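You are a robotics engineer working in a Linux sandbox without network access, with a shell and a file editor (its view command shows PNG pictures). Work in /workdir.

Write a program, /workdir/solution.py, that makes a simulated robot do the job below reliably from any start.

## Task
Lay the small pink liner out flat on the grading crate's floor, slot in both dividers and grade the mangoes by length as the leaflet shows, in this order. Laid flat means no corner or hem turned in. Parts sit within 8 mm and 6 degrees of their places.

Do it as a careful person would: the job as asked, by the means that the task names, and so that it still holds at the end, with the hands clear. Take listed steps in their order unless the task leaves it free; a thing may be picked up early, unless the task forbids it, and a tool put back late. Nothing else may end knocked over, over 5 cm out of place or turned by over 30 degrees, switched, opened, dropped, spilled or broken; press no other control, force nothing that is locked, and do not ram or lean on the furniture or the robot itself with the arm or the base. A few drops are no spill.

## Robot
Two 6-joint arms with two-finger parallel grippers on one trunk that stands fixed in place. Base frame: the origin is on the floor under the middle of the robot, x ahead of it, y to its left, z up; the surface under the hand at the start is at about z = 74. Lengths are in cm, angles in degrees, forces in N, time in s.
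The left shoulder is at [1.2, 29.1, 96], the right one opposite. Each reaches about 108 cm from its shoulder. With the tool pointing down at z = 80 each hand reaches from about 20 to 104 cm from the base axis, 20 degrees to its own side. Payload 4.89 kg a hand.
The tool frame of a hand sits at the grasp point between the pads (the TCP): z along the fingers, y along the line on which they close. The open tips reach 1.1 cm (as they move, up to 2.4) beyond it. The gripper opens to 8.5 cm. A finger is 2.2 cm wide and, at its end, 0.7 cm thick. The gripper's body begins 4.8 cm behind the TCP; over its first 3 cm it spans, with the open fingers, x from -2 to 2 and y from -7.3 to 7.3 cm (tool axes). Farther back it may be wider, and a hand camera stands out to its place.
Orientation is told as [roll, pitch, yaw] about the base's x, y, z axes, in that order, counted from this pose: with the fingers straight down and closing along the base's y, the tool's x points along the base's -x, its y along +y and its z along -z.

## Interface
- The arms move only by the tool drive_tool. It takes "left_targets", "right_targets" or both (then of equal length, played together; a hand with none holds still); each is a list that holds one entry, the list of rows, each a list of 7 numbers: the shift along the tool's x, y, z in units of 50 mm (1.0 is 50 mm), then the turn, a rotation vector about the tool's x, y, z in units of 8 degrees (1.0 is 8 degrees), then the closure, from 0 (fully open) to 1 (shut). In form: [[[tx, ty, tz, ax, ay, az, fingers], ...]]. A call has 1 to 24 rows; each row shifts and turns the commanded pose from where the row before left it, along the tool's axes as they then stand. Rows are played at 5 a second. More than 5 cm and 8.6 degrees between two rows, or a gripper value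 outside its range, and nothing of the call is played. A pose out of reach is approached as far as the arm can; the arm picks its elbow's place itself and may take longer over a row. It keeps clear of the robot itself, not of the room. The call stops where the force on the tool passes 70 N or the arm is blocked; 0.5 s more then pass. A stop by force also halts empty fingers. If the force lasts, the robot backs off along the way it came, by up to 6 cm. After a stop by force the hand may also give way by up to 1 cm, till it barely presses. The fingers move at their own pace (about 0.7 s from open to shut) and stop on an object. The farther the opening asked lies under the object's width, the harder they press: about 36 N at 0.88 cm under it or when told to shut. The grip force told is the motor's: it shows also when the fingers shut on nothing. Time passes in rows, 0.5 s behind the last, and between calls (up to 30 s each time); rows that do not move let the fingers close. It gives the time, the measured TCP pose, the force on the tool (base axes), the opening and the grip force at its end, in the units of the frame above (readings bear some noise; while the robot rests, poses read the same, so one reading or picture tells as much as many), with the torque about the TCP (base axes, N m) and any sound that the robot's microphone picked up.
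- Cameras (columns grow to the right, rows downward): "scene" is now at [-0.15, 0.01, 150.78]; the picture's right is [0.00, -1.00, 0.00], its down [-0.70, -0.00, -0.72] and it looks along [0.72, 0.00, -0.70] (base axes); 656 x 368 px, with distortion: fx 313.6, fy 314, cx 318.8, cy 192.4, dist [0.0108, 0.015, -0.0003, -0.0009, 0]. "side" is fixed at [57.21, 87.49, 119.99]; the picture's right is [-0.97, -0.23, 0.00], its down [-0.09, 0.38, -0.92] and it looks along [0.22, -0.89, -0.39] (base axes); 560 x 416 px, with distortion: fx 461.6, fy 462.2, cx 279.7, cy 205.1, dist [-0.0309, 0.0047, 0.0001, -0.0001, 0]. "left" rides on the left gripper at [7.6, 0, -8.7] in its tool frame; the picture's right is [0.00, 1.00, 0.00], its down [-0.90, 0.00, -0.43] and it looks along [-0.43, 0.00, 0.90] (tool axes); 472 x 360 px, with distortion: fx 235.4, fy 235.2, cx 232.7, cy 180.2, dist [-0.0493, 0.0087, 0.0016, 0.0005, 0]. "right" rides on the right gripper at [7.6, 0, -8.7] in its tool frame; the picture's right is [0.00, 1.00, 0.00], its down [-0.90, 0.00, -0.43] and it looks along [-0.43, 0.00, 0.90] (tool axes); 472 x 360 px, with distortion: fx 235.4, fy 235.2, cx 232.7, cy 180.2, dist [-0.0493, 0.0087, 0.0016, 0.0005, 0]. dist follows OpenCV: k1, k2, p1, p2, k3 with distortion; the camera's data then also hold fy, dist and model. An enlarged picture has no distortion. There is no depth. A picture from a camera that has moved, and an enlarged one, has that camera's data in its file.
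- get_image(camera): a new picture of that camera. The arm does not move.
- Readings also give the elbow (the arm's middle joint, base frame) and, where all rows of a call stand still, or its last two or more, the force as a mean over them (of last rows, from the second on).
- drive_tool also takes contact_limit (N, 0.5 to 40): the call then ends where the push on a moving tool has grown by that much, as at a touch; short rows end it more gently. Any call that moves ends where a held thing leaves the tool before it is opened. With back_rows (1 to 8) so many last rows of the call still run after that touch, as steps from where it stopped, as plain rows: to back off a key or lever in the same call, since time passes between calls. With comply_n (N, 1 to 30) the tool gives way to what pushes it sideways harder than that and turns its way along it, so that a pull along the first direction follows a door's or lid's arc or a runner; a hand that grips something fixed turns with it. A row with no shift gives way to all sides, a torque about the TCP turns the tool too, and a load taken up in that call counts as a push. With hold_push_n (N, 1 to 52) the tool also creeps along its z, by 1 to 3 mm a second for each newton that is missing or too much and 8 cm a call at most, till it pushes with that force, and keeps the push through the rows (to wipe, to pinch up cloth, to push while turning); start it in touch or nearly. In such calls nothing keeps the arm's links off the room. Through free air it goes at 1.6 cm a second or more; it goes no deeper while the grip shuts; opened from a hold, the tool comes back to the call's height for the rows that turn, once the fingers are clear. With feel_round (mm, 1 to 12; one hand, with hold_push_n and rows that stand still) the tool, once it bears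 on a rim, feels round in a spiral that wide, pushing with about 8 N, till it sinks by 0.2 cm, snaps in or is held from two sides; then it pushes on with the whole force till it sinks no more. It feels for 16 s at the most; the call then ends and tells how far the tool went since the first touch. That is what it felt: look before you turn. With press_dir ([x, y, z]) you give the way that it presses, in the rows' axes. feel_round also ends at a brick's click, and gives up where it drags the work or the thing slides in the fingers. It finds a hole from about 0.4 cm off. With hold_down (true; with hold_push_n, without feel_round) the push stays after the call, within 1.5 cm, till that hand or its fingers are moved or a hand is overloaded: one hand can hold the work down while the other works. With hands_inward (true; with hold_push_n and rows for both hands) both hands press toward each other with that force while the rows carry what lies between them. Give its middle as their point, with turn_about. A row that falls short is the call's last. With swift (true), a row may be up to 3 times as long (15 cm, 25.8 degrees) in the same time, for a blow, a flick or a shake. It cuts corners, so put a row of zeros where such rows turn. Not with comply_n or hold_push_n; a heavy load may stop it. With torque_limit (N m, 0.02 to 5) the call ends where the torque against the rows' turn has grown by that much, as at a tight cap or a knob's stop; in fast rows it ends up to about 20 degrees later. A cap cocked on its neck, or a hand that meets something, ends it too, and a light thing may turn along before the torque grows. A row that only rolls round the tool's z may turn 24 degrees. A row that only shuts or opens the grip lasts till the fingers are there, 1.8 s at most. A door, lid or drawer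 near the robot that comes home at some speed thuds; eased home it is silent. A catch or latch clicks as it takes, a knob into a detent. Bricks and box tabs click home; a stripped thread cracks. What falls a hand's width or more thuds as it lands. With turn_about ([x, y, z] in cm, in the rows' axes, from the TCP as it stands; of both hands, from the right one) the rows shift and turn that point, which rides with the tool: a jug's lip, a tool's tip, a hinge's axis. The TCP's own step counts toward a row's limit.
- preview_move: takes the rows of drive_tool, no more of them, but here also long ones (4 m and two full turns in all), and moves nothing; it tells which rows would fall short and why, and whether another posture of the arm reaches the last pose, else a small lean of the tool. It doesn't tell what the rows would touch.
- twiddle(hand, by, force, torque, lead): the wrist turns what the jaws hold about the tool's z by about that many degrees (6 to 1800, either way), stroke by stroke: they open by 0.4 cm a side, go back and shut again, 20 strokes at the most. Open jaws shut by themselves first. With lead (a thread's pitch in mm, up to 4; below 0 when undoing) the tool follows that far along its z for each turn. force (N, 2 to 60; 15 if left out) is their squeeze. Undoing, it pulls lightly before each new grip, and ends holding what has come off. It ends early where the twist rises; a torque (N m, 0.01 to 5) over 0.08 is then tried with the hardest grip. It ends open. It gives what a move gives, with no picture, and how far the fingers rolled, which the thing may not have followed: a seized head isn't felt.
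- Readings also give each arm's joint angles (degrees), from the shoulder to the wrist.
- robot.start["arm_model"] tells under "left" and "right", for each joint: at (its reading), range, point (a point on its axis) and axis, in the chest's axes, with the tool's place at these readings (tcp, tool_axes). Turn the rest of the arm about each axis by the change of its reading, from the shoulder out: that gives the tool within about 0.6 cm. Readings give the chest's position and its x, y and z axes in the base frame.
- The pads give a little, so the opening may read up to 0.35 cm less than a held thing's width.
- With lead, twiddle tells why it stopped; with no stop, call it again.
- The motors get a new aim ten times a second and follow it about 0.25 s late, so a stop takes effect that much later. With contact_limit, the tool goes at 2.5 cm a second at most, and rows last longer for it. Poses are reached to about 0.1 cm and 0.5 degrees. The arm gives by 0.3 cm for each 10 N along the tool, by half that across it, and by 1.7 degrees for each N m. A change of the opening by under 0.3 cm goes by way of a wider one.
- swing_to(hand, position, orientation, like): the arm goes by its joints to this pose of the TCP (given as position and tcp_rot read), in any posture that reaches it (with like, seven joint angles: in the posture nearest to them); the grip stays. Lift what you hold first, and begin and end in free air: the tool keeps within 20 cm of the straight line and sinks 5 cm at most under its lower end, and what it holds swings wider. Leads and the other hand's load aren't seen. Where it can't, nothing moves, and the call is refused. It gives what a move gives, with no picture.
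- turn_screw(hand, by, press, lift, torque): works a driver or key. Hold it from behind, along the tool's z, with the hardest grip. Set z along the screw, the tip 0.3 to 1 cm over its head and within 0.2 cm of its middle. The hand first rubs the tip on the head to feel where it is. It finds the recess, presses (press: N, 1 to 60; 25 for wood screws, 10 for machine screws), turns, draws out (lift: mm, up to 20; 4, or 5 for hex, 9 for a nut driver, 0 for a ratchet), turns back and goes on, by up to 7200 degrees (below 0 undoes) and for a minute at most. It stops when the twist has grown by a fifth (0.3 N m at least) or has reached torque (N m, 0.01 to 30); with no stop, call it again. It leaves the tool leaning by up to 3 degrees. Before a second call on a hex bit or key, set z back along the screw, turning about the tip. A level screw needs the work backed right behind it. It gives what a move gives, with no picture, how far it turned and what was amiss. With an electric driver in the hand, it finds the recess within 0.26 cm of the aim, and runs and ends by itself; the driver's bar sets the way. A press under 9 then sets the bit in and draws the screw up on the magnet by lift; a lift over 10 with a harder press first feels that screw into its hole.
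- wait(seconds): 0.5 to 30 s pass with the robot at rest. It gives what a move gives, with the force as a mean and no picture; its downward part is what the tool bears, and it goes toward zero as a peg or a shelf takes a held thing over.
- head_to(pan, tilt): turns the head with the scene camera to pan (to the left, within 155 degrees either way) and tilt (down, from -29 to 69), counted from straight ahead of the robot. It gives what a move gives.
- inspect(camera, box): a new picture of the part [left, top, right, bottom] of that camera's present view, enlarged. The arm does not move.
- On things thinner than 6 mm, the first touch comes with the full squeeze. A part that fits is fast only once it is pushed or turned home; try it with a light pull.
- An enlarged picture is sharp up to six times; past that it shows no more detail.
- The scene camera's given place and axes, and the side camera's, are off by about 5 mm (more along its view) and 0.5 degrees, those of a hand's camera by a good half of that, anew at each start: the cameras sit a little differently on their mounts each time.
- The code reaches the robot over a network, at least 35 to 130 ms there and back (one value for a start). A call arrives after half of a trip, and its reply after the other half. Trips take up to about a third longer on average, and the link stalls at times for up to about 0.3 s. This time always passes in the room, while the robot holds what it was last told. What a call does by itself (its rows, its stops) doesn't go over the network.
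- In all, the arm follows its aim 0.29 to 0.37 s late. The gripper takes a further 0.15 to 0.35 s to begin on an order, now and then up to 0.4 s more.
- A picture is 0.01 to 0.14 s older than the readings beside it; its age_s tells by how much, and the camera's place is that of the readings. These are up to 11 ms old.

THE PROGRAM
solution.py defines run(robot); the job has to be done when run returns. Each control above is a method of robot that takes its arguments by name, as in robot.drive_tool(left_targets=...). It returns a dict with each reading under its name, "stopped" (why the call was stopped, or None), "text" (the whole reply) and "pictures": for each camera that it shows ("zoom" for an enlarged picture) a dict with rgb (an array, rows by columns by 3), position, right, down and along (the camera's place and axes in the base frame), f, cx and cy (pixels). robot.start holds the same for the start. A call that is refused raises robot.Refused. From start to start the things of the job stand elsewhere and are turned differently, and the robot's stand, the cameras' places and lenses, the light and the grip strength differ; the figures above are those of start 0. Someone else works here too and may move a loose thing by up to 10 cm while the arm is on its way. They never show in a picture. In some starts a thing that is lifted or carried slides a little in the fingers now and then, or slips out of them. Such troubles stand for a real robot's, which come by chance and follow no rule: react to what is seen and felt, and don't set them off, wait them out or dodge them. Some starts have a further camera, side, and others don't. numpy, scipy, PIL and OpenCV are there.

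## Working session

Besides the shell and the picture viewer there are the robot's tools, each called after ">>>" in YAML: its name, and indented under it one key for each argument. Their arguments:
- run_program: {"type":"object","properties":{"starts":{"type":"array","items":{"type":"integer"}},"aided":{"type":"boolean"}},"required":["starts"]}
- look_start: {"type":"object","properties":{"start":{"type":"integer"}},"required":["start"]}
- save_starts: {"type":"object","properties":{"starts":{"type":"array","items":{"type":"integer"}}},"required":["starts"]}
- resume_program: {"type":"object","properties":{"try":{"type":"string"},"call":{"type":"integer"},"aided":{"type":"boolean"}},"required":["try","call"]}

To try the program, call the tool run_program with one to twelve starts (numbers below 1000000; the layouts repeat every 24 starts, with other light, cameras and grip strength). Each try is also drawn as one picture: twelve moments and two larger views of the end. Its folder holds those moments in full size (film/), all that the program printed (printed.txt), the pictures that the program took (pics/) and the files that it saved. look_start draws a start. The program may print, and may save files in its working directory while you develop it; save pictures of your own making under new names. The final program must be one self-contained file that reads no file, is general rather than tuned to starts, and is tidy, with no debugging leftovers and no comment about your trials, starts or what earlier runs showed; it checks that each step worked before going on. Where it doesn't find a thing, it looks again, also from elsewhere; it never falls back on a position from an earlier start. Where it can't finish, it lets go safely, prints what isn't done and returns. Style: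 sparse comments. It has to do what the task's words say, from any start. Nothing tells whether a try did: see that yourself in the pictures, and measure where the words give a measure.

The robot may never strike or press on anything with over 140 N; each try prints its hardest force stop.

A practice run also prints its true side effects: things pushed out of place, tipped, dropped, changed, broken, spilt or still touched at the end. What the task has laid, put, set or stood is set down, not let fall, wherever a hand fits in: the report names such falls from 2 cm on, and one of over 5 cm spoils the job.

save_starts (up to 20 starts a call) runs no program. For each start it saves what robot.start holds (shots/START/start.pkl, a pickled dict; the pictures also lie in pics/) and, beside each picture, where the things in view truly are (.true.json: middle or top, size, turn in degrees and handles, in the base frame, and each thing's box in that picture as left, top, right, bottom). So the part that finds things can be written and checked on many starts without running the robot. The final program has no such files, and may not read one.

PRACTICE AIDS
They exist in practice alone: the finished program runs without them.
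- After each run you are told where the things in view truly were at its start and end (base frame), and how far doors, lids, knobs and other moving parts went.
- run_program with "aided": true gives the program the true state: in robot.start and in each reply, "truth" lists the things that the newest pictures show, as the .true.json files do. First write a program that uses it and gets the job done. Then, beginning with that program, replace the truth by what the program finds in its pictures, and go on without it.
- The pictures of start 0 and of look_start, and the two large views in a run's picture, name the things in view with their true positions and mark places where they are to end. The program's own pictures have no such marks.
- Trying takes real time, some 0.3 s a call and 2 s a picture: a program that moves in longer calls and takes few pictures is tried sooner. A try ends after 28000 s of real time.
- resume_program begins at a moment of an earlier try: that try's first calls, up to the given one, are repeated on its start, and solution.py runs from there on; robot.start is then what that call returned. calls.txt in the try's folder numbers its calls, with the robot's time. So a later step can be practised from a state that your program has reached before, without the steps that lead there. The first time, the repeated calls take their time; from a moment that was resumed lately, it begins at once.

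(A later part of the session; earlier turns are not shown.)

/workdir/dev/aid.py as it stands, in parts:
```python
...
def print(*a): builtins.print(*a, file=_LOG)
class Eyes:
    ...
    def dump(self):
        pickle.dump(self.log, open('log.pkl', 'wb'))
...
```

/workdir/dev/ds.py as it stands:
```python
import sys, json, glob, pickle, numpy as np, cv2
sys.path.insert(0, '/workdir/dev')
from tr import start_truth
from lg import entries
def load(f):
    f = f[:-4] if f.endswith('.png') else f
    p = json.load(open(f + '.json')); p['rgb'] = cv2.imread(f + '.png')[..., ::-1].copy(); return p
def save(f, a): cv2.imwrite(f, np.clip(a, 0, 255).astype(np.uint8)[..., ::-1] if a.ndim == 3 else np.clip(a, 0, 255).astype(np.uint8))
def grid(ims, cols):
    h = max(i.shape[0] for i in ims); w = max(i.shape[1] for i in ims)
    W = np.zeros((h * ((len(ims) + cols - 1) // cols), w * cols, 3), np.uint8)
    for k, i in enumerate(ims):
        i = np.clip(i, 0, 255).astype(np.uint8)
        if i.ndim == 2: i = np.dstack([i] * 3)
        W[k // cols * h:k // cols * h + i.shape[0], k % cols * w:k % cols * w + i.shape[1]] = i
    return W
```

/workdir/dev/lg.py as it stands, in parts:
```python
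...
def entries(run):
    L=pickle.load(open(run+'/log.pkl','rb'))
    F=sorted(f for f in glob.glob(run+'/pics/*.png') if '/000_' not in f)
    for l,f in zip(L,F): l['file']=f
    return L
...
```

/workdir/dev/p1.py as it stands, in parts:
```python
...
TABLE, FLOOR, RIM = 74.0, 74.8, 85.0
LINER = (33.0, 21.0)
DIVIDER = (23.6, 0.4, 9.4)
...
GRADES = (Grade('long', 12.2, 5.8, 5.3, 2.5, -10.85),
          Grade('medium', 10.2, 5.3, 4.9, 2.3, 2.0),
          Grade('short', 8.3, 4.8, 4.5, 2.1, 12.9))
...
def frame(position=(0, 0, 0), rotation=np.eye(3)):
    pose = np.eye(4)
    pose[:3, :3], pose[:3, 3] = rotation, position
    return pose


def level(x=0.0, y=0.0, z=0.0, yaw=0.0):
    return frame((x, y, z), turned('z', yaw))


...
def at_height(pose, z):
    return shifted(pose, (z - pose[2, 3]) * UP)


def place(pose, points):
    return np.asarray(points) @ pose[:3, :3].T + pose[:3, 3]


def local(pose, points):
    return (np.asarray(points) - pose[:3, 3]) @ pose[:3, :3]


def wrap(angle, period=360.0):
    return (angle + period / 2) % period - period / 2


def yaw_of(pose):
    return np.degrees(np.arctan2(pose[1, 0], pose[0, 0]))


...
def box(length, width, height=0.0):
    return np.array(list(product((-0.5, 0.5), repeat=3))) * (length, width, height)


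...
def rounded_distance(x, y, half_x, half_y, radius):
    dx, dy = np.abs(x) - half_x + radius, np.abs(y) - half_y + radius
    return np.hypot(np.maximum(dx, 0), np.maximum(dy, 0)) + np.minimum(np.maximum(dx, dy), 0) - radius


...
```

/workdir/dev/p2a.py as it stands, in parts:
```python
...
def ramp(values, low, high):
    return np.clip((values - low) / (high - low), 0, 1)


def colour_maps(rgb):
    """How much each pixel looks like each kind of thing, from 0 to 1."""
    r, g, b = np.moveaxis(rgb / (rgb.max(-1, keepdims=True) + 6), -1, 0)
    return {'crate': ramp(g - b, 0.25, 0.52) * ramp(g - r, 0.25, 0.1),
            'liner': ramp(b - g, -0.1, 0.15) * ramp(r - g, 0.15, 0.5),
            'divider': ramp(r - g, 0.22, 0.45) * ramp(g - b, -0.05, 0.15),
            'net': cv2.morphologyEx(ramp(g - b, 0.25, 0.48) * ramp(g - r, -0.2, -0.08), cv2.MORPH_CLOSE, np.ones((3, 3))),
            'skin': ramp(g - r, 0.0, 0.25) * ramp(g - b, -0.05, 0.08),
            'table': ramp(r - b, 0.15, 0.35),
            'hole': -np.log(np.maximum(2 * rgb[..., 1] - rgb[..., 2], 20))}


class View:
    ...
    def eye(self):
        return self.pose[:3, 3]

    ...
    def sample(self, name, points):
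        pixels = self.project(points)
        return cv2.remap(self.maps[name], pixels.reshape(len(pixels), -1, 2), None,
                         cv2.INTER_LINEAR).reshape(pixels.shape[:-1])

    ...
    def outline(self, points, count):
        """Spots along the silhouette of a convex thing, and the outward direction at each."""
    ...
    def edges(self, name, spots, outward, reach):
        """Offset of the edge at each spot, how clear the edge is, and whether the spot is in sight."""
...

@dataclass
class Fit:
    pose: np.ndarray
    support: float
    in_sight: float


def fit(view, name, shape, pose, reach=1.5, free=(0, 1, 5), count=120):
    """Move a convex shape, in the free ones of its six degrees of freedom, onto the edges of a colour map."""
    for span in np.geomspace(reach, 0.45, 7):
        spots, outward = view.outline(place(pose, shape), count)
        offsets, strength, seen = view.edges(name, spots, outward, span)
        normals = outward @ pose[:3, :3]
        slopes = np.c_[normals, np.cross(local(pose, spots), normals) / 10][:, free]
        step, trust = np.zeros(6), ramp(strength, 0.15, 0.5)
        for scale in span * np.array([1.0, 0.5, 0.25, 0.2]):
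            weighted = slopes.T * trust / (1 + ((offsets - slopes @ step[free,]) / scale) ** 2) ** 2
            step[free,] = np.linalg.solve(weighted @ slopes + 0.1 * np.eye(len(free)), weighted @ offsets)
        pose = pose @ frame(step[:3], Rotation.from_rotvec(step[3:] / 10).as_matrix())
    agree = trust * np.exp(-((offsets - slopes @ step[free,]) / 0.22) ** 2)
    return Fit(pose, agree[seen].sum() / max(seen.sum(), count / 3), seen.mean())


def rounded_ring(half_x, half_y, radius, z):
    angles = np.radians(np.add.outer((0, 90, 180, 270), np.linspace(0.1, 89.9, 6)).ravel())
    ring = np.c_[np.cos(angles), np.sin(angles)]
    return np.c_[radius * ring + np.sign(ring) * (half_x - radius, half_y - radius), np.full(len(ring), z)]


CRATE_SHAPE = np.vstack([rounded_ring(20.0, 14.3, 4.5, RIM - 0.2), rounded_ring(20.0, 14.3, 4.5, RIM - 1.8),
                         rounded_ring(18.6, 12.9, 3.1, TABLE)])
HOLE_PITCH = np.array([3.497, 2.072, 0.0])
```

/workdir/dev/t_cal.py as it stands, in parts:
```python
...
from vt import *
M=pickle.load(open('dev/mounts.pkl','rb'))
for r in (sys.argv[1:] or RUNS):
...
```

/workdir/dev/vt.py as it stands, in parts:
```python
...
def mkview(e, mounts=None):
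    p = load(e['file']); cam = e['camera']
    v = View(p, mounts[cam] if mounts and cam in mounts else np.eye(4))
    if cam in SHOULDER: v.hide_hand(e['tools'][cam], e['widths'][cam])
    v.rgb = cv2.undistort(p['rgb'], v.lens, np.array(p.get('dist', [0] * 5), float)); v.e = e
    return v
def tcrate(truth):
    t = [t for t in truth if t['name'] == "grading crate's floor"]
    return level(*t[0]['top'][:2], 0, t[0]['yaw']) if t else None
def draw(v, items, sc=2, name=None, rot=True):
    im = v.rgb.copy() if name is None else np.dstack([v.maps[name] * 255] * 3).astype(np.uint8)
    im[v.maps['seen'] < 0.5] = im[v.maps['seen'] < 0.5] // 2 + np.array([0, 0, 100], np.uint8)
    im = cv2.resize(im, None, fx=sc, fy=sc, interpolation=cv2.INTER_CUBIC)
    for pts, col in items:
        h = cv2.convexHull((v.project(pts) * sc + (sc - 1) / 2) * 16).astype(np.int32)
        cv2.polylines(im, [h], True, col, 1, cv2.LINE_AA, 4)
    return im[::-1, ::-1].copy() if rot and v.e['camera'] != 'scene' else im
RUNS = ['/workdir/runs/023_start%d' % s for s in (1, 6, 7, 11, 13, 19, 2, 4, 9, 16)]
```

View /workdir/dev/m.png

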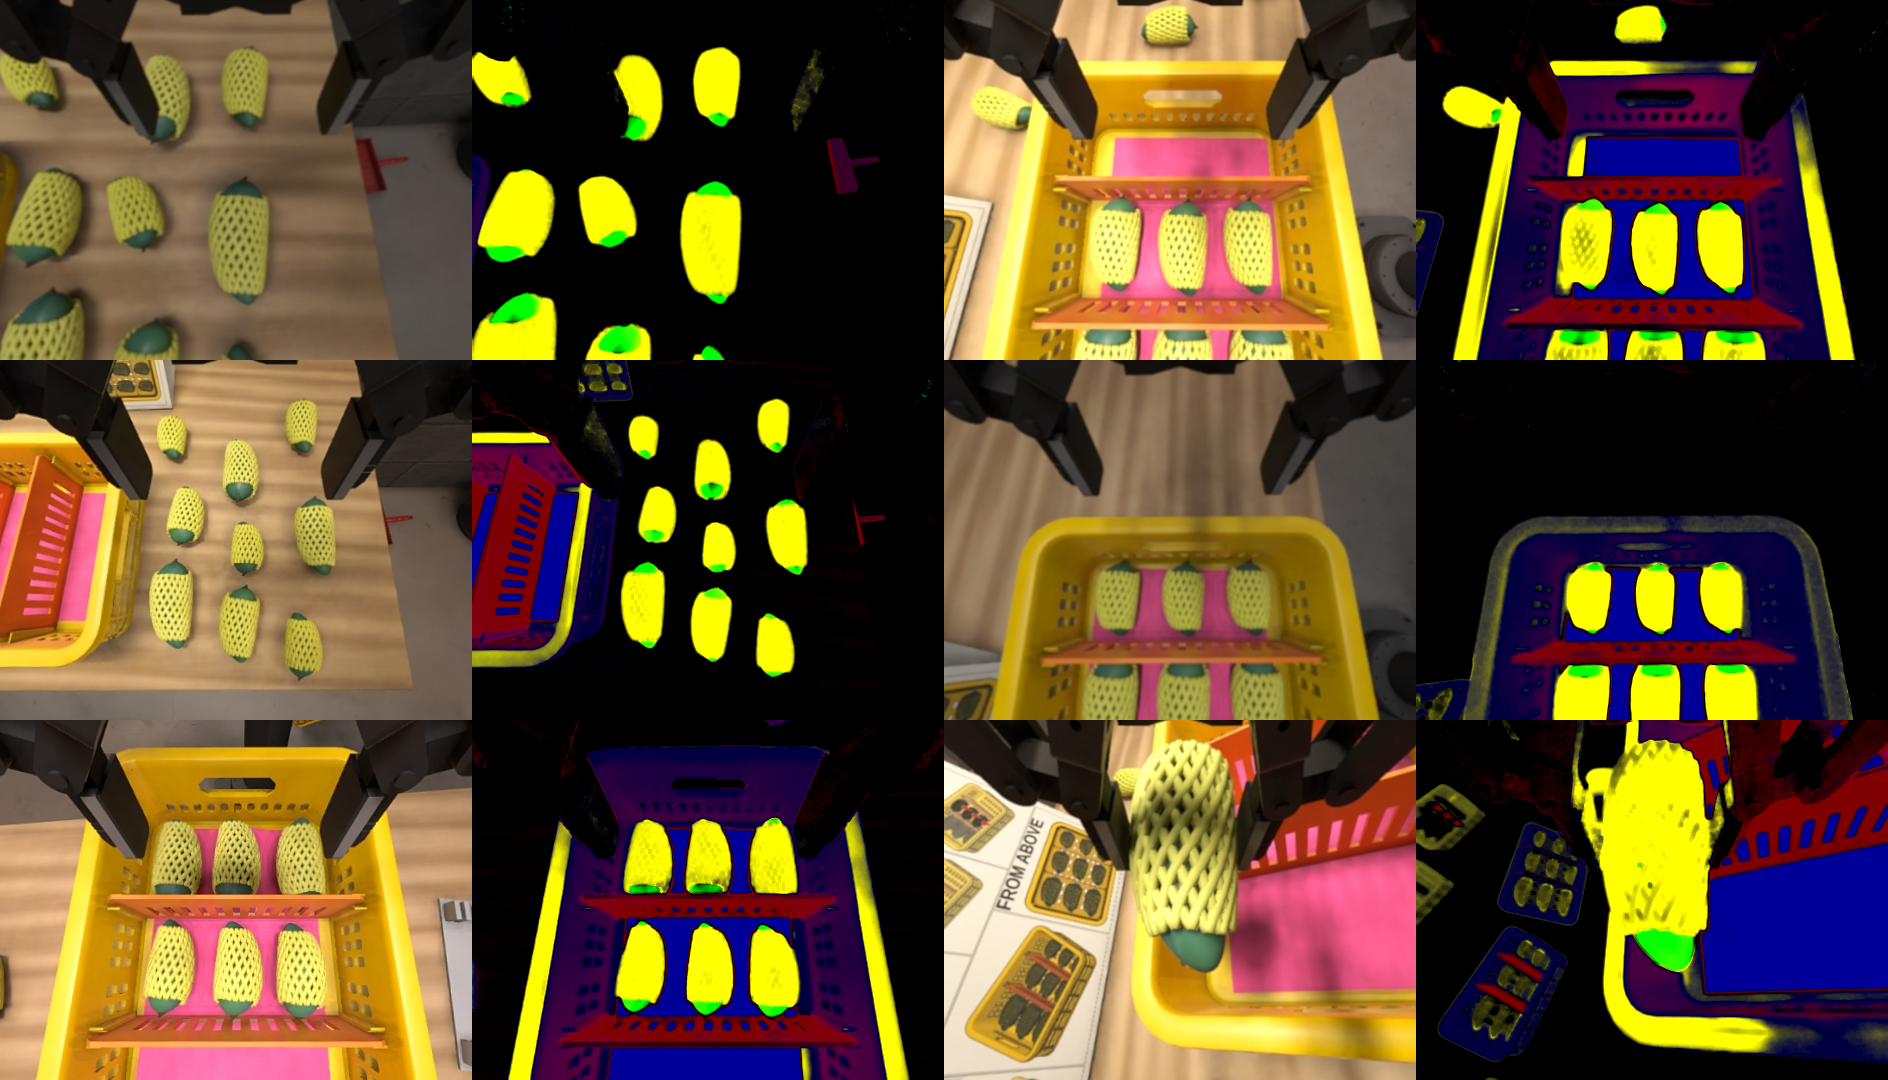

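```bash
cd /workdir; python3 - <<'E'
s=open('dev/p2a.py').read()
s=s.replace("""            'net': cv2.morphologyEx(ramp(g - b, 0.25, 0.48) * ramp(g - r, -0.2, -0.08), cv2.MORPH_CLOSE, np.ones((3, 3))),
            'skin': ramp(g - r, 0.0, 0.25) * ramp(g - b, -0.05, 0.08),
""","""            'net': cv2.morphologyEx(net, cv2.MORPH_CLOSE, np.ones((3, 3))),
            'skin': skin,
""").replace("    return {'crate'","""    skin = ramp(g - r, 0.03, 0.22) * ramp(g - b, -0.05, 0.08)
    net = ramp(g - b, 0.25, 0.48) * ramp(g - r, -0.2, -0.08) * (1 - skin)
    return {'crate'""")
a=s.index("@dataclass\nclass Fit"); b=s.index("def rounded_ring")
s=s[:a]+'''@dataclass
class Fit:
    pose: np.ndarray
    support: float
    in_sight: float


def fit(view, shape, pose, reach=1.5, free=(0, 1, 5)):
    """Move a shape, in the free ones of its six degrees of freedom, onto the edges that a view shows.

    A shape is a list of convex parts: (colour map, points, number of spots on the outline).
    """
    for span in np.geomspace(reach, 0.45, 6):
        found = []
        for name, points, count in shape:
            spots, outward = view.outline(place(pose, points), count)
            found.append((spots, outward, *view.edges(name, spots, outward, span)))
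        spots, outward, offsets, strength, seen = map(np.concatenate, zip(*found))
        normals = outward @ pose[:3, :3]
        slopes = np.c_[normals, np.cross(local(pose, spots), normals) / 10][:, free]
        step, trust = np.zeros(6), ramp(strength, 0.15, 0.5)
        for scale in span * np.array([1.0, 0.6, 0.4, 0.4]):
            weighted = slopes.T * trust / (1 + ((offsets - slopes @ step[free,]) / scale) ** 2) ** 2
            step[free,] = np.linalg.solve(weighted @ slopes + 0.1 * np.eye(len(free)), weighted @ offsets)
        pose = pose @ frame(step[:3], Rotation.from_rotvec(step[3:] / 10).as_matrix())
    pixel = np.linalg.norm(spots - view.eye, axis=1) / view.lens[0, 0]
    agree = trust * np.exp(-((offsets - slopes @ step[free,]) / (0.1 + pixel)) ** 2)
    return Fit(pose, agree[seen].sum() / max(seen.sum(), len(seen) / 3), seen.mean())


'''+s[b:]
s=s.replace("CRATE_SHAPE = np.vstack(","CRATE_SHAPE = [('crate', np.vstack(").replace("3.1, TABLE)])","3.1, TABLE)]), 120)]")
open('dev/p2a.py','w').write(s)
E
cat > dev/t_shape.py <<'E'
import sys; sys.path.insert(0,'dev')
from vt import *
M=pickle.load(open('dev/mounts.pkl','rb'))
D=[]
for r in RUNS[:6]:
    for e in entries(r):
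        if e['tag'] not in('mango','survey','bay'): continue
        v=mkview(e,M[os.path.basename(r)])
        for t in e['truth']:
            if 'mango' not in t['name'] or 'centre' not in t: continue
            g=[g for g in GRADES if t['name'].startswith(g.name)][0]
            if t['tilt']!=(16 if g.name=='short' else 6): continue
            T=level(*t['centre'],t['yaw']); d=v.eye-T[:3,3]
            if np.hypot(*d[:2])<0.45*d[2] and v.sample('seen',place(T,box(g.length,g.width))).min()>0.9: D.append((v,g,T,e['tag']))
print(len(D),[sum(d[1] is g for d in D) for g in GRADES])
# rows: x, y, half width (fractions)
NET=np.array([(-.42,-.03,.27),(-.3,0,.41),(-.1,.02,.5),(.12,.02,.52),(.3,0.01,.49),(.375,0,.44)])
TIP=np.array([(-.5,-.12,.06),(-.47,-.1,.14),(-.425,-.08,.2)])
CAP=np.array([(.385,-.03,.36),(.45,-.04,.26),(.5,-.06,.08)])
A=np.linspace(0,2*np.pi,16,endpoint=False)
def rings(R,g,ex):
    x,y,r=R.T[...,None]; c,s=r*np.cos(A),r*np.sin(A)
    P=np.stack([x+ex[0]*c+ex[2]*s*np.sign(x),y+c,ex[1]+s],-1).reshape(-1,3)*(g.length,g.width,g.height)
    return P
def unpack(x): return x[:18].reshape(-1,3),x[18:27].reshape(-1,3),x[27:36].reshape(-1,3),x[36:]
x=x0=np.r_[NET.ravel(),TIP.ravel(),CAP.ravel(),0.02,0,0]
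for it in range(4):
    obs={}
    P=unpack(x)
    for v,g,T,tag in D:
        for k,(name,n) in enumerate((('net',48),('skin',12),('skin',16))):
            sp,ou=v.outline(place(T,rings(P[k],g,P[3])),n); of,st,se=v.edges(name,sp,ou,0.6)
            ok=(st>0.45)&se; N=(ou@T[:3,:3])[ok]
            obs.setdefault((g,k),[]).append(np.c_[N,(local(T,sp)[ok]*N).sum(1)+of[ok]])
    obs={k:np.vstack(o) for k,o in obs.items()}
    def res(x):
        P=unpack(x); return {k:(o[:,:3]@rings(P[k[1]],k[0],P[3]).T).max(1)-o[:,3] for k,o in obs.items()}
    r=least_squares(lambda x:np.r_[np.concatenate(list(res(x).values())),(x-x0)*8],x,loss='soft_l1',f_scale=0.1,diff_step=None); x=r.x
    print(it,np.median(np.abs(r.fun)).round(3))
for p in unpack(x): print(p.round(3).tolist())
for (g,k),e in res(x).items():
    o=obs[g,k]; sol=np.linalg.lstsq(np.c_[o[:,:2],np.ones(len(o))],e,rcond=None)[0]
    print(g.name,k,len(e),np.median(np.abs(e)).round(3),sol.round(2))
E
python3 dev/t_shape.py
```

```text
141 [54, 52, 35]
0 0.084
1 0.081
2 0.082
3 0.084
[[-0.412, -0.075, 0.194], [-0.358, -0.04, 0.35], [-0.137, 0.013, 0.477], [0.147, 0.015, 0.514], [0.284, -0.035, 0.484], [0.364, -0.036, 0.451]]
[[-0.451, -0.151, 0.073], [-0.469, -0.126, 0.034], [-0.413, -0.028, 0.178]]
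[[0.367, -0.045, 0.348], [0.448, -0.094, 0.191], [0.484, -0.064, 0.026]]
[0.034, 0.054, -0.066]
long 0 2453 0.074 [-0.03 -0.01  0.03]
long 1 422 0.055 [ 0.   -0.01 -0.02]
long 2 766 0.081 [ 0.   -0.01 -0.01]
medium 0 2451 0.099 [ 0.06 -0.02  0.02]
medium 1 372 0.064 [ 0.01 -0.03  0.03]
medium 2 754 0.082 [ 0.01  0.02 -0.01]
short 0 1642 0.091 [-0.02  0.05 -0.06]
short 1 224 0.054 [-0.01  0.07 -0.  ]
short 2 426 0.095 [-0.09  0.01  0.12]
```

```bash
cd /workdir; python3 - <<'E'
s=open('dev/t_shape.py').read()
s=s.replace("x+ex[0]*c+ex[2]*s*np.sign(x),y+c,ex[1]+s","x+0.035*c-0.14*x*s,y+c,0.05+s").replace(",0.02,0,0]",",0]").replace("(x-x0)*8","(x-x0)*60")
open('dev/t_shape.py','w').write(s)
E
python3 dev/t_shape.py
```

```text
141 [54, 52, 35]
0 0.085
1 0.084
2 0.087
3 0.086
[[-0.407, -0.067, 0.233], [-0.317, -0.017, 0.392], [-0.099, 0.015, 0.491], [0.123, 0.015, 0.509], [0.294, -0.028, 0.491], [0.361, -0.04, 0.45]]
[[-0.467, -0.126, 0.061], [-0.461, -0.1, 0.085], [-0.417, -0.079, 0.2]]
[[0.367, -0.056, 0.347], [0.428, -0.066, 0.252], [0.48, -0.099, 0.073]]
[0.0]
long 0 2451 0.076 [-0.03 -0.    0.03]
long 1 405 0.057 [-0.   -0.03 -0.01]
long 2 753 0.09 [ 0.01  0.01 -0.01]
medium 0 2456 0.1 [ 0.05 -0.02  0.02]
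medium 1 340 0.06 [0.02 0.04 0.03]
medium 2 762 0.095 [ 0.01  0.04 -0.01]
short 0 1649 0.09 [-0.02  0.05 -0.06]
short 1 217 0.054 [-0.01  0.14 -0.01]
short 2 432 0.094 [-0.09  0.02  0.12]
```

```bash
cd /workdir; python3 - <<'E'
s=open('dev/p2a.py').read()
s+='''LINER_SHAPE = [('liner', box(*LINER), 100)]
DIVIDER_SHAPE = [('divider', box(*DIVIDER), 80)]

# Rings along a mango: place, sideways offset and radius, as fractions of its size.
MANGO_RINGS = (('net', 48, ((-0.407, -0.067, 0.233), (-0.317, -0.017, 0.392), (-0.1, 0.015, 0.491),
                            (0.123, 0.015, 0.509), (0.294, -0.028, 0.491), (0.361, -0.04, 0.45))),
               ('skin', 10, ((-0.467, -0.11, 0.075), (-0.417, -0.079, 0.2))),
               ('skin', 16, ((0.367, -0.056, 0.347), (0.428, -0.066, 0.252), (0.48, -0.099, 0.073))))


def mango_shape(grade, side=1):
    angles = np.linspace(0, 2 * np.pi, 16, endpoint=False)
    size, shape = (grade.length, side * grade.width, grade.height), []
    for name, count, rings in MANGO_RINGS:
        x, y, radius = np.transpose(rings)[..., None]
        across, up = radius * np.cos(angles), radius * np.sin(angles)
        points = np.stack([x + 0.035 * across - 0.14 * x * up, y + across, 0.05 + up], -1)
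        shape.append((name, points.reshape(-1, 3) * size, count))
    return shape


def patches(view, names, z, length, width, limit):
    """Poses, best first, where a rectangle at that height stands out in the named colours."""
    x, y = np.meshgrid(np.arange(40, 135, 0.5), np.arange(-90, 80, 0.5))
    points = np.stack([x, y, np.full_like(x, z)], -1)
    plan = sum(view.sample(name, points) for name in names) * view.sample('seen', points)
    u, v = np.meshgrid(*[np.arange(-int(length * 1.3 + 6), int(length * 1.3 + 6) + 1) / 2] * 2)
    yaws, scores = np.arange(0, 180, 5 if length > 15 else 15), []
    for cos, sin in zip(np.cos(np.radians(yaws)), np.sin(np.radians(yaws))):
        gap = rounded_distance(u * cos + v * sin, v * cos - u * sin, length / 2, width / 2, 0)
        inside, around = ramp(gap, 0.25, -0.25), ramp(np.abs(gap - 1.7), 1.0, 0.5)
        scores.append(cv2.filter2D(plan, -1, inside / inside.sum() - around / around.sum(),
                                   borderType=cv2.BORDER_CONSTANT))
    best, found = np.max(scores, 0), []
    while len(found) < limit and best.max() > 0.25:
        peak = np.unravel_index(best.argmax(), best.shape)
        found.append(level(x[peak], y[peak], z, yaws[np.argmax([score[peak] for score in scores])]))
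        along, across, _ = np.moveaxis(np.abs(local(found[-1], points)), -1, 0)
        best[(along < 0.7 * length) & (across < 0.5 * width + 2)] = 0
    return found


def best_fit(view, shape, guesses, **options):
    return max((fit(view, shape, guess, **options) for guess in guesses), key=lambda found: found.support)
'''
open('dev/p2a.py','w').write(s)
E
cat > dev/t_mango.py <<'E'
import sys; sys.path.insert(0,'dev')
from vt import *
M=pickle.load(open('dev/mounts.pkl','rb'))
out=[]
for r in (sys.argv[1:] or RUNS[:6]):
    for e in [e for e in entries(r) if e['tag'] in('mango','survey','bay')][::2]:
        v=mkview(e,M[os.path.basename(r)]); C=tcrate(e['truth'])
        TM=[t for t in e['truth'] if 'mango' in t['name'] and 'centre' in t]
        t0=time.time()
        for p in patches(v,('net','skin'),77,8,4,14):
            inc=C is not None and (np.abs(local(C,p[:3,3])[:2])<(18.4,12.7)).all()
            R=sorted([(fit(v,mango_shape(g,side),at_height(p,(FLOOR if inc else TABLE)+g.middle)@level(yaw=yaw)),g,side,yaw) for g in GRADES for side in (1,-1) for yaw in (0,180)],key=lambda a:-a[0].support)
            f,g,side,yaw=R[0]
            t=min(TM,key=lambda t:np.hypot(*(t['centre'][:2]-f.pose[:2,3]))); T=level(*t['centre'],t['yaw'])
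            d=local(T,f.pose[:3,3]); dy=wrap(yaw_of(f.pose)-t['yaw']); ee=v.eye-f.pose[:3,3]
            other=max(a[0].support for a in R if a[1] is not g or abs(wrap(yaw_of(a[0].pose)-yaw_of(f.pose)))>90)
            out.append(dict(file=e['file'][-30:],tag=e['tag'],inc=inc,sup=f.support,other=other,sight=f.in_sight,d=d,dy=dy,ok=t['name'].startswith(g.name),side=side,tilt=t['tilt'],g=g.name,obl=np.degrees(np.arctan2(np.hypot(*ee[:2]),ee[2]))))
pickle.dump(out,open('dev/mg.pkl','wb'))
E
time python3 dev/t_mango.py; cat > dev/t_mango2.py <<'E'
import pickle,numpy as np
O=pickle.load(open('dev/mg.pkl','rb')); print(len(O))
for o in O: o['good']=o['ok'] and np.hypot(*o['d'][:2])<1 and abs(o['dy'])<15
for lo,hi in ((0,15),(15,25),(25,35),(35,90)):
  for inc in (False,True):
    S=[o for o in O if lo<=o['obl']<hi and o['inc']==inc and o['sight']>0.9]; G=[o for o in S if o['good']]; B=[o for o in S if not o['good']]
    if G: print(lo,hi,inc,len(G),len(B),'sup',np.percentile([o['sup'] for o in G],(0,10,50)).round(2),'margin',np.percentile([o['sup']-o['other'] for o in G],(0,10,50)).round(2),'err',np.mean([[*o['d'][:2],o['dy']] for o in G],0).round(2),np.std([[*o['d'][:2],o['dy']] for o in G],0).round(2),'max',np.abs([[*o['d'][:2],o['dy']] for o in G]).max(0).round(2),'badsup',np.sort([o['sup'] for o in B])[::-1][:5].round(2))
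for o in O:
    if (not o['good'] and o['sup']>0.4 and o['sight']>0.8) or (o['good'] and o['sight']>0.9 and o['obl']<25 and (o['side']<0 or o['sup']<0.5 or abs(o['dy'])>3)): print({k:(np.round(v,2).tolist() if not isinstance(v,str) else v) for k,v in o.items()})
E
python3 dev/t_mango2.py
```

```text
313
0 15 False 33 3 sup [0.61 0.65 0.76] margin [0.19 0.22 0.31] err [-0.02 -0.    0.31] [0.07 0.06 0.7 ] max [0.14 0.11 2.47] badsup [0.49 0.37 0.35]
0 15 True 17 5 sup [0.51 0.59 0.78] margin [0.07 0.12 0.28] err [-0.   -0.07 -0.36] [0.06 0.11 1.06] max [0.1  0.22 2.64] badsup [0.41 0.35 0.35 0.33 0.11]
15 25 False 33 3 sup [0.56 0.64 0.72] margin [0.15 0.18 0.25] err [-0.01 -0.03  0.15] [0.06 0.1  1.51] max [0.17 0.23 2.53] badsup [0.43 0.41 0.39]
15 25 True 14 7 sup [0.59 0.61 0.81] margin [0.06 0.1  0.33] err [-0.04 -0.07  0.56] [0.04 0.13 1.74] max [0.11 0.31 3.18] badsup [0.43 0.37 0.34 0.33 0.33]
25 35 False 26 23 sup [0.54 0.56 0.64] margin [0.09 0.13 0.2 ] err [-0.01 -0.01  0.37] [0.09 0.09 1.01] max [0.17 0.18 2.02] badsup [0.41 0.39 0.22 0.14 0.14]
35 90 False 20 12 sup [0.55 0.56 0.6 ] margin [0.05 0.09 0.12] err [-0.    0.01  0.54] [0.08 0.1  2.17] max [0.23 0.16 5.33] badsup [0.4  0.33 0.28 0.26 0.22]
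real	0m40.176s
user	0m40.221s
sys	0m0.222s
Traceback (most recent call last):
numpy._core._exceptions._UFuncOutputCastingError: Cannot cast ufunc 'multiply' output from dtype('float64') to dtype('bool') with casting rule 'same_kind'

During handling of the above exception, another exception occurred:

Traceback (most recent call last):
  File "/workdir/dev/t_mango2.py", line 9, in <module>
    if (not o['good'] and o['sup']>0.4 and o['sight']>0.8) or (o['good'] and o['sight']>0.9 and o['obl']<25 and (o['side']<0 or o['sup']<0.5 or abs(o['dy'])>3)): print({k:(np.round(v,2).tolist() if not isinstance(v,str) else v) for k,v in o.items()})
                                                                                                                                                                            ~~~~~~~~^^^^^
numpy._core._exceptions._UFuncOutputCastingError: Cannot cast ufunc 'multiply' output from dtype('float64') to dtype('bool') with casting rule 'same_kind'
```

```bash
cd /workdir; sed -i 's/not isinstance(v,str)/not isinstance(v,(str,bool,np.bool_))/' dev/t_mango2.py; python3 dev/t_mango2.py | tail -n +7 | sed "s/np.//g; s/'//g" | cut -c1-230; grep -h -A1 'now' runs/023_start13/log.txt | head -12
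```

```text
35 90 False 20 12 sup [0.55 0.56 0.6 ] margin [0.05 0.09 0.12] err [-0.    0.01  0.54] [0.08 0.1  2.17] max [0.23 0.16 5.33] badsup [0.4  0.33 0.28 0.26 0.22]
{file: /023_start1/pics/118_right.png, tag: survey, inc: False_, sup: 0.4, other: 0.4, sight: 1.0, d: [-1.53, -0.61, -0.4], dy: 167.43, ok: False, side: -1, tilt: 6, g: short, obl: 37.82, good: False}
{file: /023_start1/pics/122_right.png, tag: survey, inc: False_, sup: 0.43, other: 0.35, sight: 1.0, d: [-0.95, 0.06, -0.2], dy: 6.81, ok: False, side: 1, tilt: 6, g: medium, obl: 20.64, good: False}
{file: /023_start6/pics/231_right.png, tag: bay, inc: True_, sup: 0.61, other: 0.49, sight: 1.0, d: [-0.01, -0.18, 0.0], dy: -3.18, ok: True, side: 1, tilt: 16, g: medium, obl: 16.74, good: True_}
{file: /023_start7/pics/126_right.png, tag: survey, inc: False_, sup: 0.41, other: 0.35, sight: 1.0, d: [-1.4, -0.57, -0.4], dy: 169.1, ok: False, side: -1, tilt: 6, g: short, obl: 33.56, good: False}
{file: 023_start13/pics/155_right.png, tag: bay, inc: False_, sup: 0.66, other: 0.57, sight: 0.86, d: [0.04, -1.04, 0.0], dy: -6.47, ok: True, side: -1, tilt: 6, g: long, obl: 40.28, good: False_}
{file: 023_start13/pics/174_right.png, tag: bay, inc: True_, sup: 0.43, other: 0.4, sight: 1.0, d: [0.94, 0.09, 0.0], dy: 175.9, ok: True, side: 1, tilt: 170, g: long, obl: 17.65, good: False_}
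{file: 023_start13/pics/191_right.png, tag: mango, inc: False_, sup: 0.49, other: 0.49, sight: 1.0, d: [0.42, -0.15, 0.0], dy: -176.39, ok: True, side: -1, tilt: 164, g: long, obl: 1.52, good: False_}
{file: 023_start13/pics/275_right.png, tag: bay, inc: True_, sup: 0.46, other: 0.36, sight: 1.0, d: [-0.93, -0.07, -0.2], dy: -1.81, ok: False, side: 1, tilt: 5, g: medium, obl: 29.52, good: False}
{file: 023_start13/pics/275_right.png, tag: bay, inc: True_, sup: 0.44, other: 0.33, sight: 1.0, d: [-0.98, -0.0, -0.2], dy: 0.74, ok: False, side: 1, tilt: 6, g: medium, obl: 26.41, good: False}
{file: 023_start13/pics/293_right.png, tag: bay, inc: True_, sup: 0.45, other: 0.35, sight: 1.0, d: [-0.99, -0.08, -0.2], dy: -1.14, ok: False, side: 1, tilt: 5, g: medium, obl: 29.59, good: False}
{file: 023_start13/pics/293_right.png, tag: bay, inc: True_, sup: 0.44, other: 0.33, sight: 1.0, d: [-1.03, -0.0, -0.2], dy: 0.9, ok: False, side: 1, tilt: 6, g: medium, obl: 26.31, good: False}
{file: 023_start19/pics/134_right.png, tag: survey, inc: False_, sup: 0.41, other: 0.38, sight: 1.0, d: [-0.98, 0.11, -0.2], dy: 7.71, ok: False, side: 1, tilt: 6, g: medium, obl: 15.03, good: False}
{file: 023_start19/pics/190_right.png, tag: bay, inc: True_, sup: 0.41, other: 0.23, sight: 1.0, d: [-1.69, 0.16, -0.4], dy: 11.78, ok: False, side: 1, tilt: 15, g: short, obl: 2.56, good: False}
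 now [-10.69  -7.46  77.3 ] 2.0 5 crate [ 80.1 -18. ]
long [ 95.  -48.9] -0.48 right [  0. -24. 180.] -> [-10.9   7.7  77.4]
--
 now [-12.02   7.78  77.3 ] 144.0 170 crate [ 80.1 -17.8]
long [68.8 -9. ] -0.94 right [ 18.  16. 180.] -> [  3.5 -41.   76.5]
--
 now [  3.48 -40.95  76.5 ] 143.0 164 crate [ 80.1 -17.8]
long [ 80.  -58.9] -0.48 right [ 0. 24. -0.] -> [-10.9   7.7  77.4]
--
 now [-10.72   7.8   77.4 ] -1.0 163 crate [ 80.1 -17.8]
long [ 69.2 -39.8] -0.32 right [ 0.  0. -0.] -> [-10.9   0.1  77.4]
--
```

```bash
cd /workdir; python3 - <<'E'
import sys; sys.path.insert(0,'dev')
from vt import *
M=pickle.load(open('dev/mounts.pkl','rb'))
ims=[]
for r,n in ((4,'174'),(4,'188'),(4,'191'),(4,'207'),(5,'190'),(4,'275')):
    e=[e for e in entries(RUNS[r]) if '/'+n+'_' in e['file']][0]; v=mkview(e,M[os.path.basename(RUNS[r])])
    it=[]
    for t in e['truth']:
        if 'mango' in t['name'] and 'centre' in t:
            g=[g for g in GRADES if t['name'].startswith(g.name)][0]
            it+=[(place(level(*t['centre'],t['yaw']),p),(255,0,0)) for _,p,_ in mango_shape(g,1 if t['tilt']<90 else -1)]
            if t['tilt']>90: print(t)
    ims.append(draw(v,it,2.2)[230:720,190:830])
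save('dev/m.png',grid(ims,3))
E
```

```text
{'name': 'long netted mango', 'centre': [68.8, -9.0, 77.3], 'size': [12.2, 5.8, 5.3], 'yaw': 139.0, 'tilt': 170, 'foot_top_z': [74.0, 80.7]}
{'name': 'long netted mango', 'centre': [80.0, -58.9, 76.5], 'size': [12.2, 5.8, 5.3], 'yaw': 138.0, 'tilt': 164, 'foot_top_z': [73.1, 80.0]}
{'name': 'long netted mango', 'centre': [80.0, -58.9, 76.5], 'size': [12.2, 5.8, 5.3], 'yaw': 138.0, 'tilt': 164, 'foot_top_z': [73.1, 80.0]}
{'name': 'long netted mango', 'centre': [70.1, -9.1, 77.4], 'size': [12.2, 5.8, 5.3], 'yaw': -6.0, 'tilt': 163, 'foot_top_z': [73.9, 80.9]}
{'name': 'long netted mango', 'centre': [70.1, -9.1, 77.4], 'size': [12.2, 5.8, 5.3], 'yaw': -6.0, 'tilt': 163, 'foot_top_z': [73.9, 80.9]}
```

View /workdir/dev/m.png

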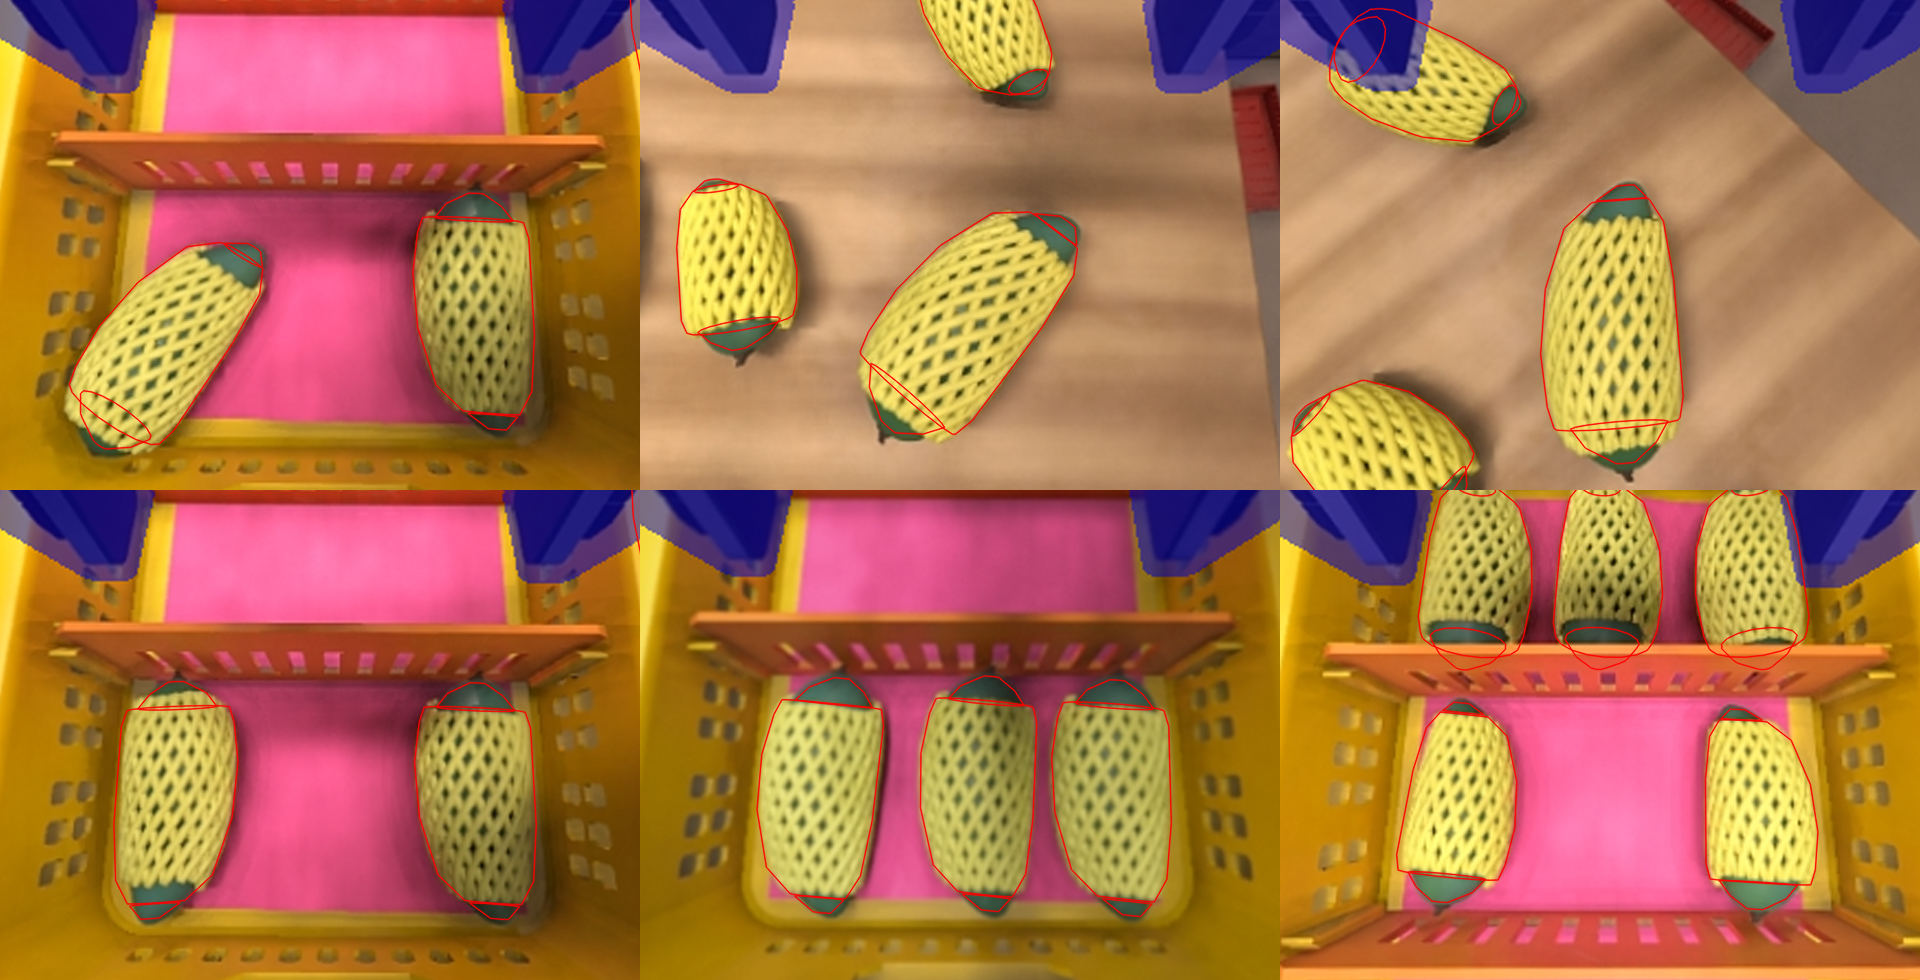

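```bash
cd /workdir; python3 - <<'E'
s=open('dev/p2a.py').read()
s=s.replace("""        across, up = radius * np.cos(angles)""","""        x = x + 0.06 * (side < 0) * (np.abs(np.abs(x) - 0.385) < 0.035)
        across, up = radius * np.cos(angles)""")
open('dev/p2a.py','w').write(s)
E
sed -i "s/77,8,4,14/77,10.5,4.5,14/; s/@level(yaw=yaw)),g/@level(yaw=yaw),2.0),g/" dev/t_mango.py; python3 dev/t_mango.py;  python3 dev/t_mango2.py | sed "s/np.//g; s/'//g" | cut -c1-230
cat > dev/t_crate.py <<'E'
import sys; sys.path.insert(0,'dev')
from vt import *
M=pickle.load(open('dev/mounts.pkl','rb'))
S={}; O=[]
for r in (sys.argv[1:] or RUNS[:6]):
    for e in entries(r):
        if e['tag'] not in('crate','bay','cal'): continue
        v=mkview(e,M[os.path.basename(r)]); C=tcrate(e['truth'])
        if C is None: continue
        f=fit(v,CRATE_SHAPE,C@level(.4,-.4,0,1),1.5)
        S.setdefault((r[-2:],e['tag']),[]).append([*local(C,f.pose[:3,3])[:2],wrap(yaw_of(f.pose)-yaw_of(C)),f.support,f.in_sight])
        sp,ou=v.outline(place(C,CRATE_SHAPE[0][1]),120); of,st,se=v.edges('crate',sp,ou,0.8); k=(st>0.5)&se
        O.append(np.c_[local(C,sp),ou@C[:3,:3],of,np.full(120,int(r.split('start')[-1]))][k])
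for k,a in S.items(): a=np.array(a); print(k,len(a),'mean',a.mean(0).round(2),'max',np.abs(a[:,:3]).max(0).round(2),'minsup',a[:,3].min().round(2))
O=np.vstack(O)
for nm,sel in (('end',np.abs(O[:,1])<9),('long',np.abs(O[:,0])<15),('corner',(np.abs(O[:,1])>11)&(np.abs(O[:,0])>17))):
    for lo,hi in ((-1,-.1),(-.1,.15),(.15,.35),(.35,.5),(.5,.65),(.65,1)):
        k=sel&(O[:,5]>lo)&(O[:,5]<=hi)
        if k.sum()>10: print(nm,lo,hi,k.sum(),np.percentile(O[k,6],(10,50,90)).round(2))
E
python3 dev/t_crate.py
```

```text
279
0 15 False 34 4 sup [0.6  0.64 0.76] margin [0.12 0.18 0.27] err [-0.02 -0.    0.33] [0.07 0.07 0.7 ] max [0.14 0.11 2.49] badsup [0.24 0.22 0.21 0.19]
0 15 True 17 0 sup [0.51 0.59 0.78] margin [0.06 0.12 0.24] err [-0.   -0.07 -0.35] [0.06 0.11 1.04] max [0.1  0.22 2.57] badsup []
15 25 False 33 3 sup [0.56 0.64 0.73] margin [0.13 0.16 0.25] err [-0.01 -0.03  0.15] [0.06 0.1  1.51] max [0.17 0.23 2.54] badsup [0.27 0.23 0.22]
15 25 True 15 2 sup [0.48 0.6  0.79] margin [0.06 0.07 0.27] err [-0.02 -0.06  0.46] [0.08 0.13 1.75] max [0.22 0.29 3.09] badsup [0.18 0.13]
25 35 False 26 13 sup [0.54 0.56 0.63] margin [0.1  0.13 0.21] err [-0.01 -0.01  0.38] [0.09 0.09 1.03] max [0.17 0.18 2.06] badsup [0.26 0.24 0.19 0.14 0.13]
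35 90 False 21 16 sup [0.55 0.56 0.62] margin [0.02 0.09 0.14] err [0.   0.02 0.55] [0.08 0.1  2.16] max [0.23 0.16 5.32] badsup [0.22 0.21 0.2  0.14 0.14]
{file: /023_start6/pics/231_right.png, tag: bay, inc: True_, sup: 0.6, other: 0.48, sight: 1.0, d: [-0.01, -0.18, 0.0], dy: -3.09, ok: True, side: 1, tilt: 16, g: medium, obl: 16.74, good: True_}
{file: 023_start13/pics/174_right.png, tag: bay, inc: True_, sup: 0.48, other: 0.42, sight: 1.0, d: [0.22, 0.05, 0.0], dy: -1.7, ok: True, side: -1, tilt: 170, g: long, obl: 16.69, good: True_}
{file: 023_start13/pics/191_right.png, tag: mango, inc: False_, sup: 0.6, other: 0.49, sight: 1.0, d: [0.1, 0.1, 0.0], dy: 0.98, ok: True, side: -1, tilt: 164, g: long, obl: 0.64, good: True_}
{file: 023_start13/pics/275_right.png, tag: bay, inc: True_, sup: 0.45, other: 0.39, sight: 0.89, d: [-0.89, 0.07, -0.3], dy: -1.64, ok: False, side: -1, tilt: 163, g: medium, obl: 29.63, good: False}
{file: 023_start13/pics/275_right.png, tag: bay, inc: True_, sup: 0.44, other: 0.34, sight: 1.0, d: [-0.98, -0.0, -0.2], dy: 0.85, ok: False, side: 1, tilt: 6, g: medium, obl: 26.4, good: False}
{file: 023_start13/pics/275_right.png, tag: bay, inc: True_, sup: 0.46, other: 0.36, sight: 1.0, d: [-0.91, -0.07, -0.2], dy: -1.98, ok: False, side: 1, tilt: 5, g: medium, obl: 29.5, good: False}
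{file: 023_start13/pics/293_right.png, tag: bay, inc: True_, sup: 0.43, other: 0.4, sight: 0.89, d: [-0.85, 0.07, -0.3], dy: -1.18, ok: False, side: -1, tilt: 163, g: medium, obl: 29.28, good: False}
{file: 023_start13/pics/293_right.png, tag: bay, inc: True_, sup: 0.45, other: 0.36, sight: 1.0, d: [-0.98, -0.08, -0.2], dy: -1.07, ok: False, side: 1, tilt: 5, g: medium, obl: 29.58, good: False}
{file: 023_start13/pics/293_right.png, tag: bay, inc: True_, sup: 0.44, other: 0.33, sight: 1.0, d: [-1.03, -0.0, -0.2], dy: 0.9, ok: False, side: 1, tilt: 6, g: medium, obl: 26.31, good: False}
('t1', 'cal') 5 mean [-0.11  0.2  -0.51  0.35  0.31] max [0.62 0.67 1.99] minsup 0.11
('t1', 'crate') 6 mean [-0.4   0.3  -0.09  0.53  0.67] max [0.54 0.34 0.5 ] minsup 0.5
('t1', 'bay') 10 mean [-0.14 -0.25 -0.25  0.56  0.33] max [0.81 0.36 1.17] minsup 0.45
('t6', 'cal') 5 mean [-0.02 -0.39  0.18  0.43  0.32] max [0.76 1.32 1.07] minsup 0.19
('t6', 'crate') 5 mean [-0.44  0.28 -0.04  0.57  0.59] max [0.46 0.28 0.13] minsup 0.54
('t6', 'bay') 11 mean [-0.24  0.02  0.07  0.52  0.28] max [1.01 0.22 0.35] minsup 0.43
('t7', 'cal') 5 mean [0.09 0.27 0.27 0.42 0.32] max [0.92 0.33 1.28] minsup 0.17
('t7', 'crate') 5 mean [-0.41  0.3  -0.21  0.57  0.56] max [0.45 0.32 0.44] minsup 0.55
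('t7', 'bay') 4 mean [-1.02  0.17  0.27  0.44  0.22] max [1.05 0.2  0.38] minsup 0.41
('11', 'cal') 5 mean [ 0.03  0.17 -0.37  0.4   0.32] max [0.56 0.4  2.1 ] minsup 0.12
('11', 'crate') 5 mean [-0.46  0.26  0.2   0.53  0.62] max [0.49 0.28 0.35] minsup 0.51
('11', 'bay') 1 mean [-0.84  0.23  1.46  0.47  0.23] max [0.84 0.23 1.46] minsup 0.47
('13', 'cal') 5 mean [0.09 0.25 0.02 0.4  0.31] max [0.94 0.3  1.23] minsup 0.15
('13', 'crate') 6 mean [-0.31  0.3   0.3   0.6   0.56] max [0.35 0.31 0.41] minsup 0.59
('13', 'bay') 9 mean [-0.71  0.19  0.86  0.6   0.28] max [1.12 0.41 1.39] minsup 0.4
('19', 'cal') 5 mean [0.12 0.31 0.25 0.39 0.31] max [0.82 0.43 0.9 ] minsup 0.17
('19', 'crate') 5 mean [-0.41  0.3  -0.08  0.55  0.62] max [0.46 0.32 0.22] minsup 0.54
('19', 'bay') 3 mean [-0.83 -0.09 -0.74  0.46  0.24] max [0.88 0.11 0.93] minsup 0.44
end 0.15 0.35 44 [0.02 0.07 0.13]
end 0.35 0.5 67 [0.02 0.25 0.39]
end 0.5 0.65 654 [0.12 0.26 0.4 ]
end 0.65 1 262 [0.11 0.21 0.38]
long 0.35 0.5 96 [0.13 0.23 0.26]
long 0.5 0.65 882 [0.13 0.2  0.27]
long 0.65 1 127 [0.11 0.2  0.4 ]
corner 0.35 0.5 35 [0.19 0.27 0.3 ]
corner 0.5 0.65 700 [0.24 0.35 0.44]
corner 0.65 1 340 [0.27 0.43 0.51]
```

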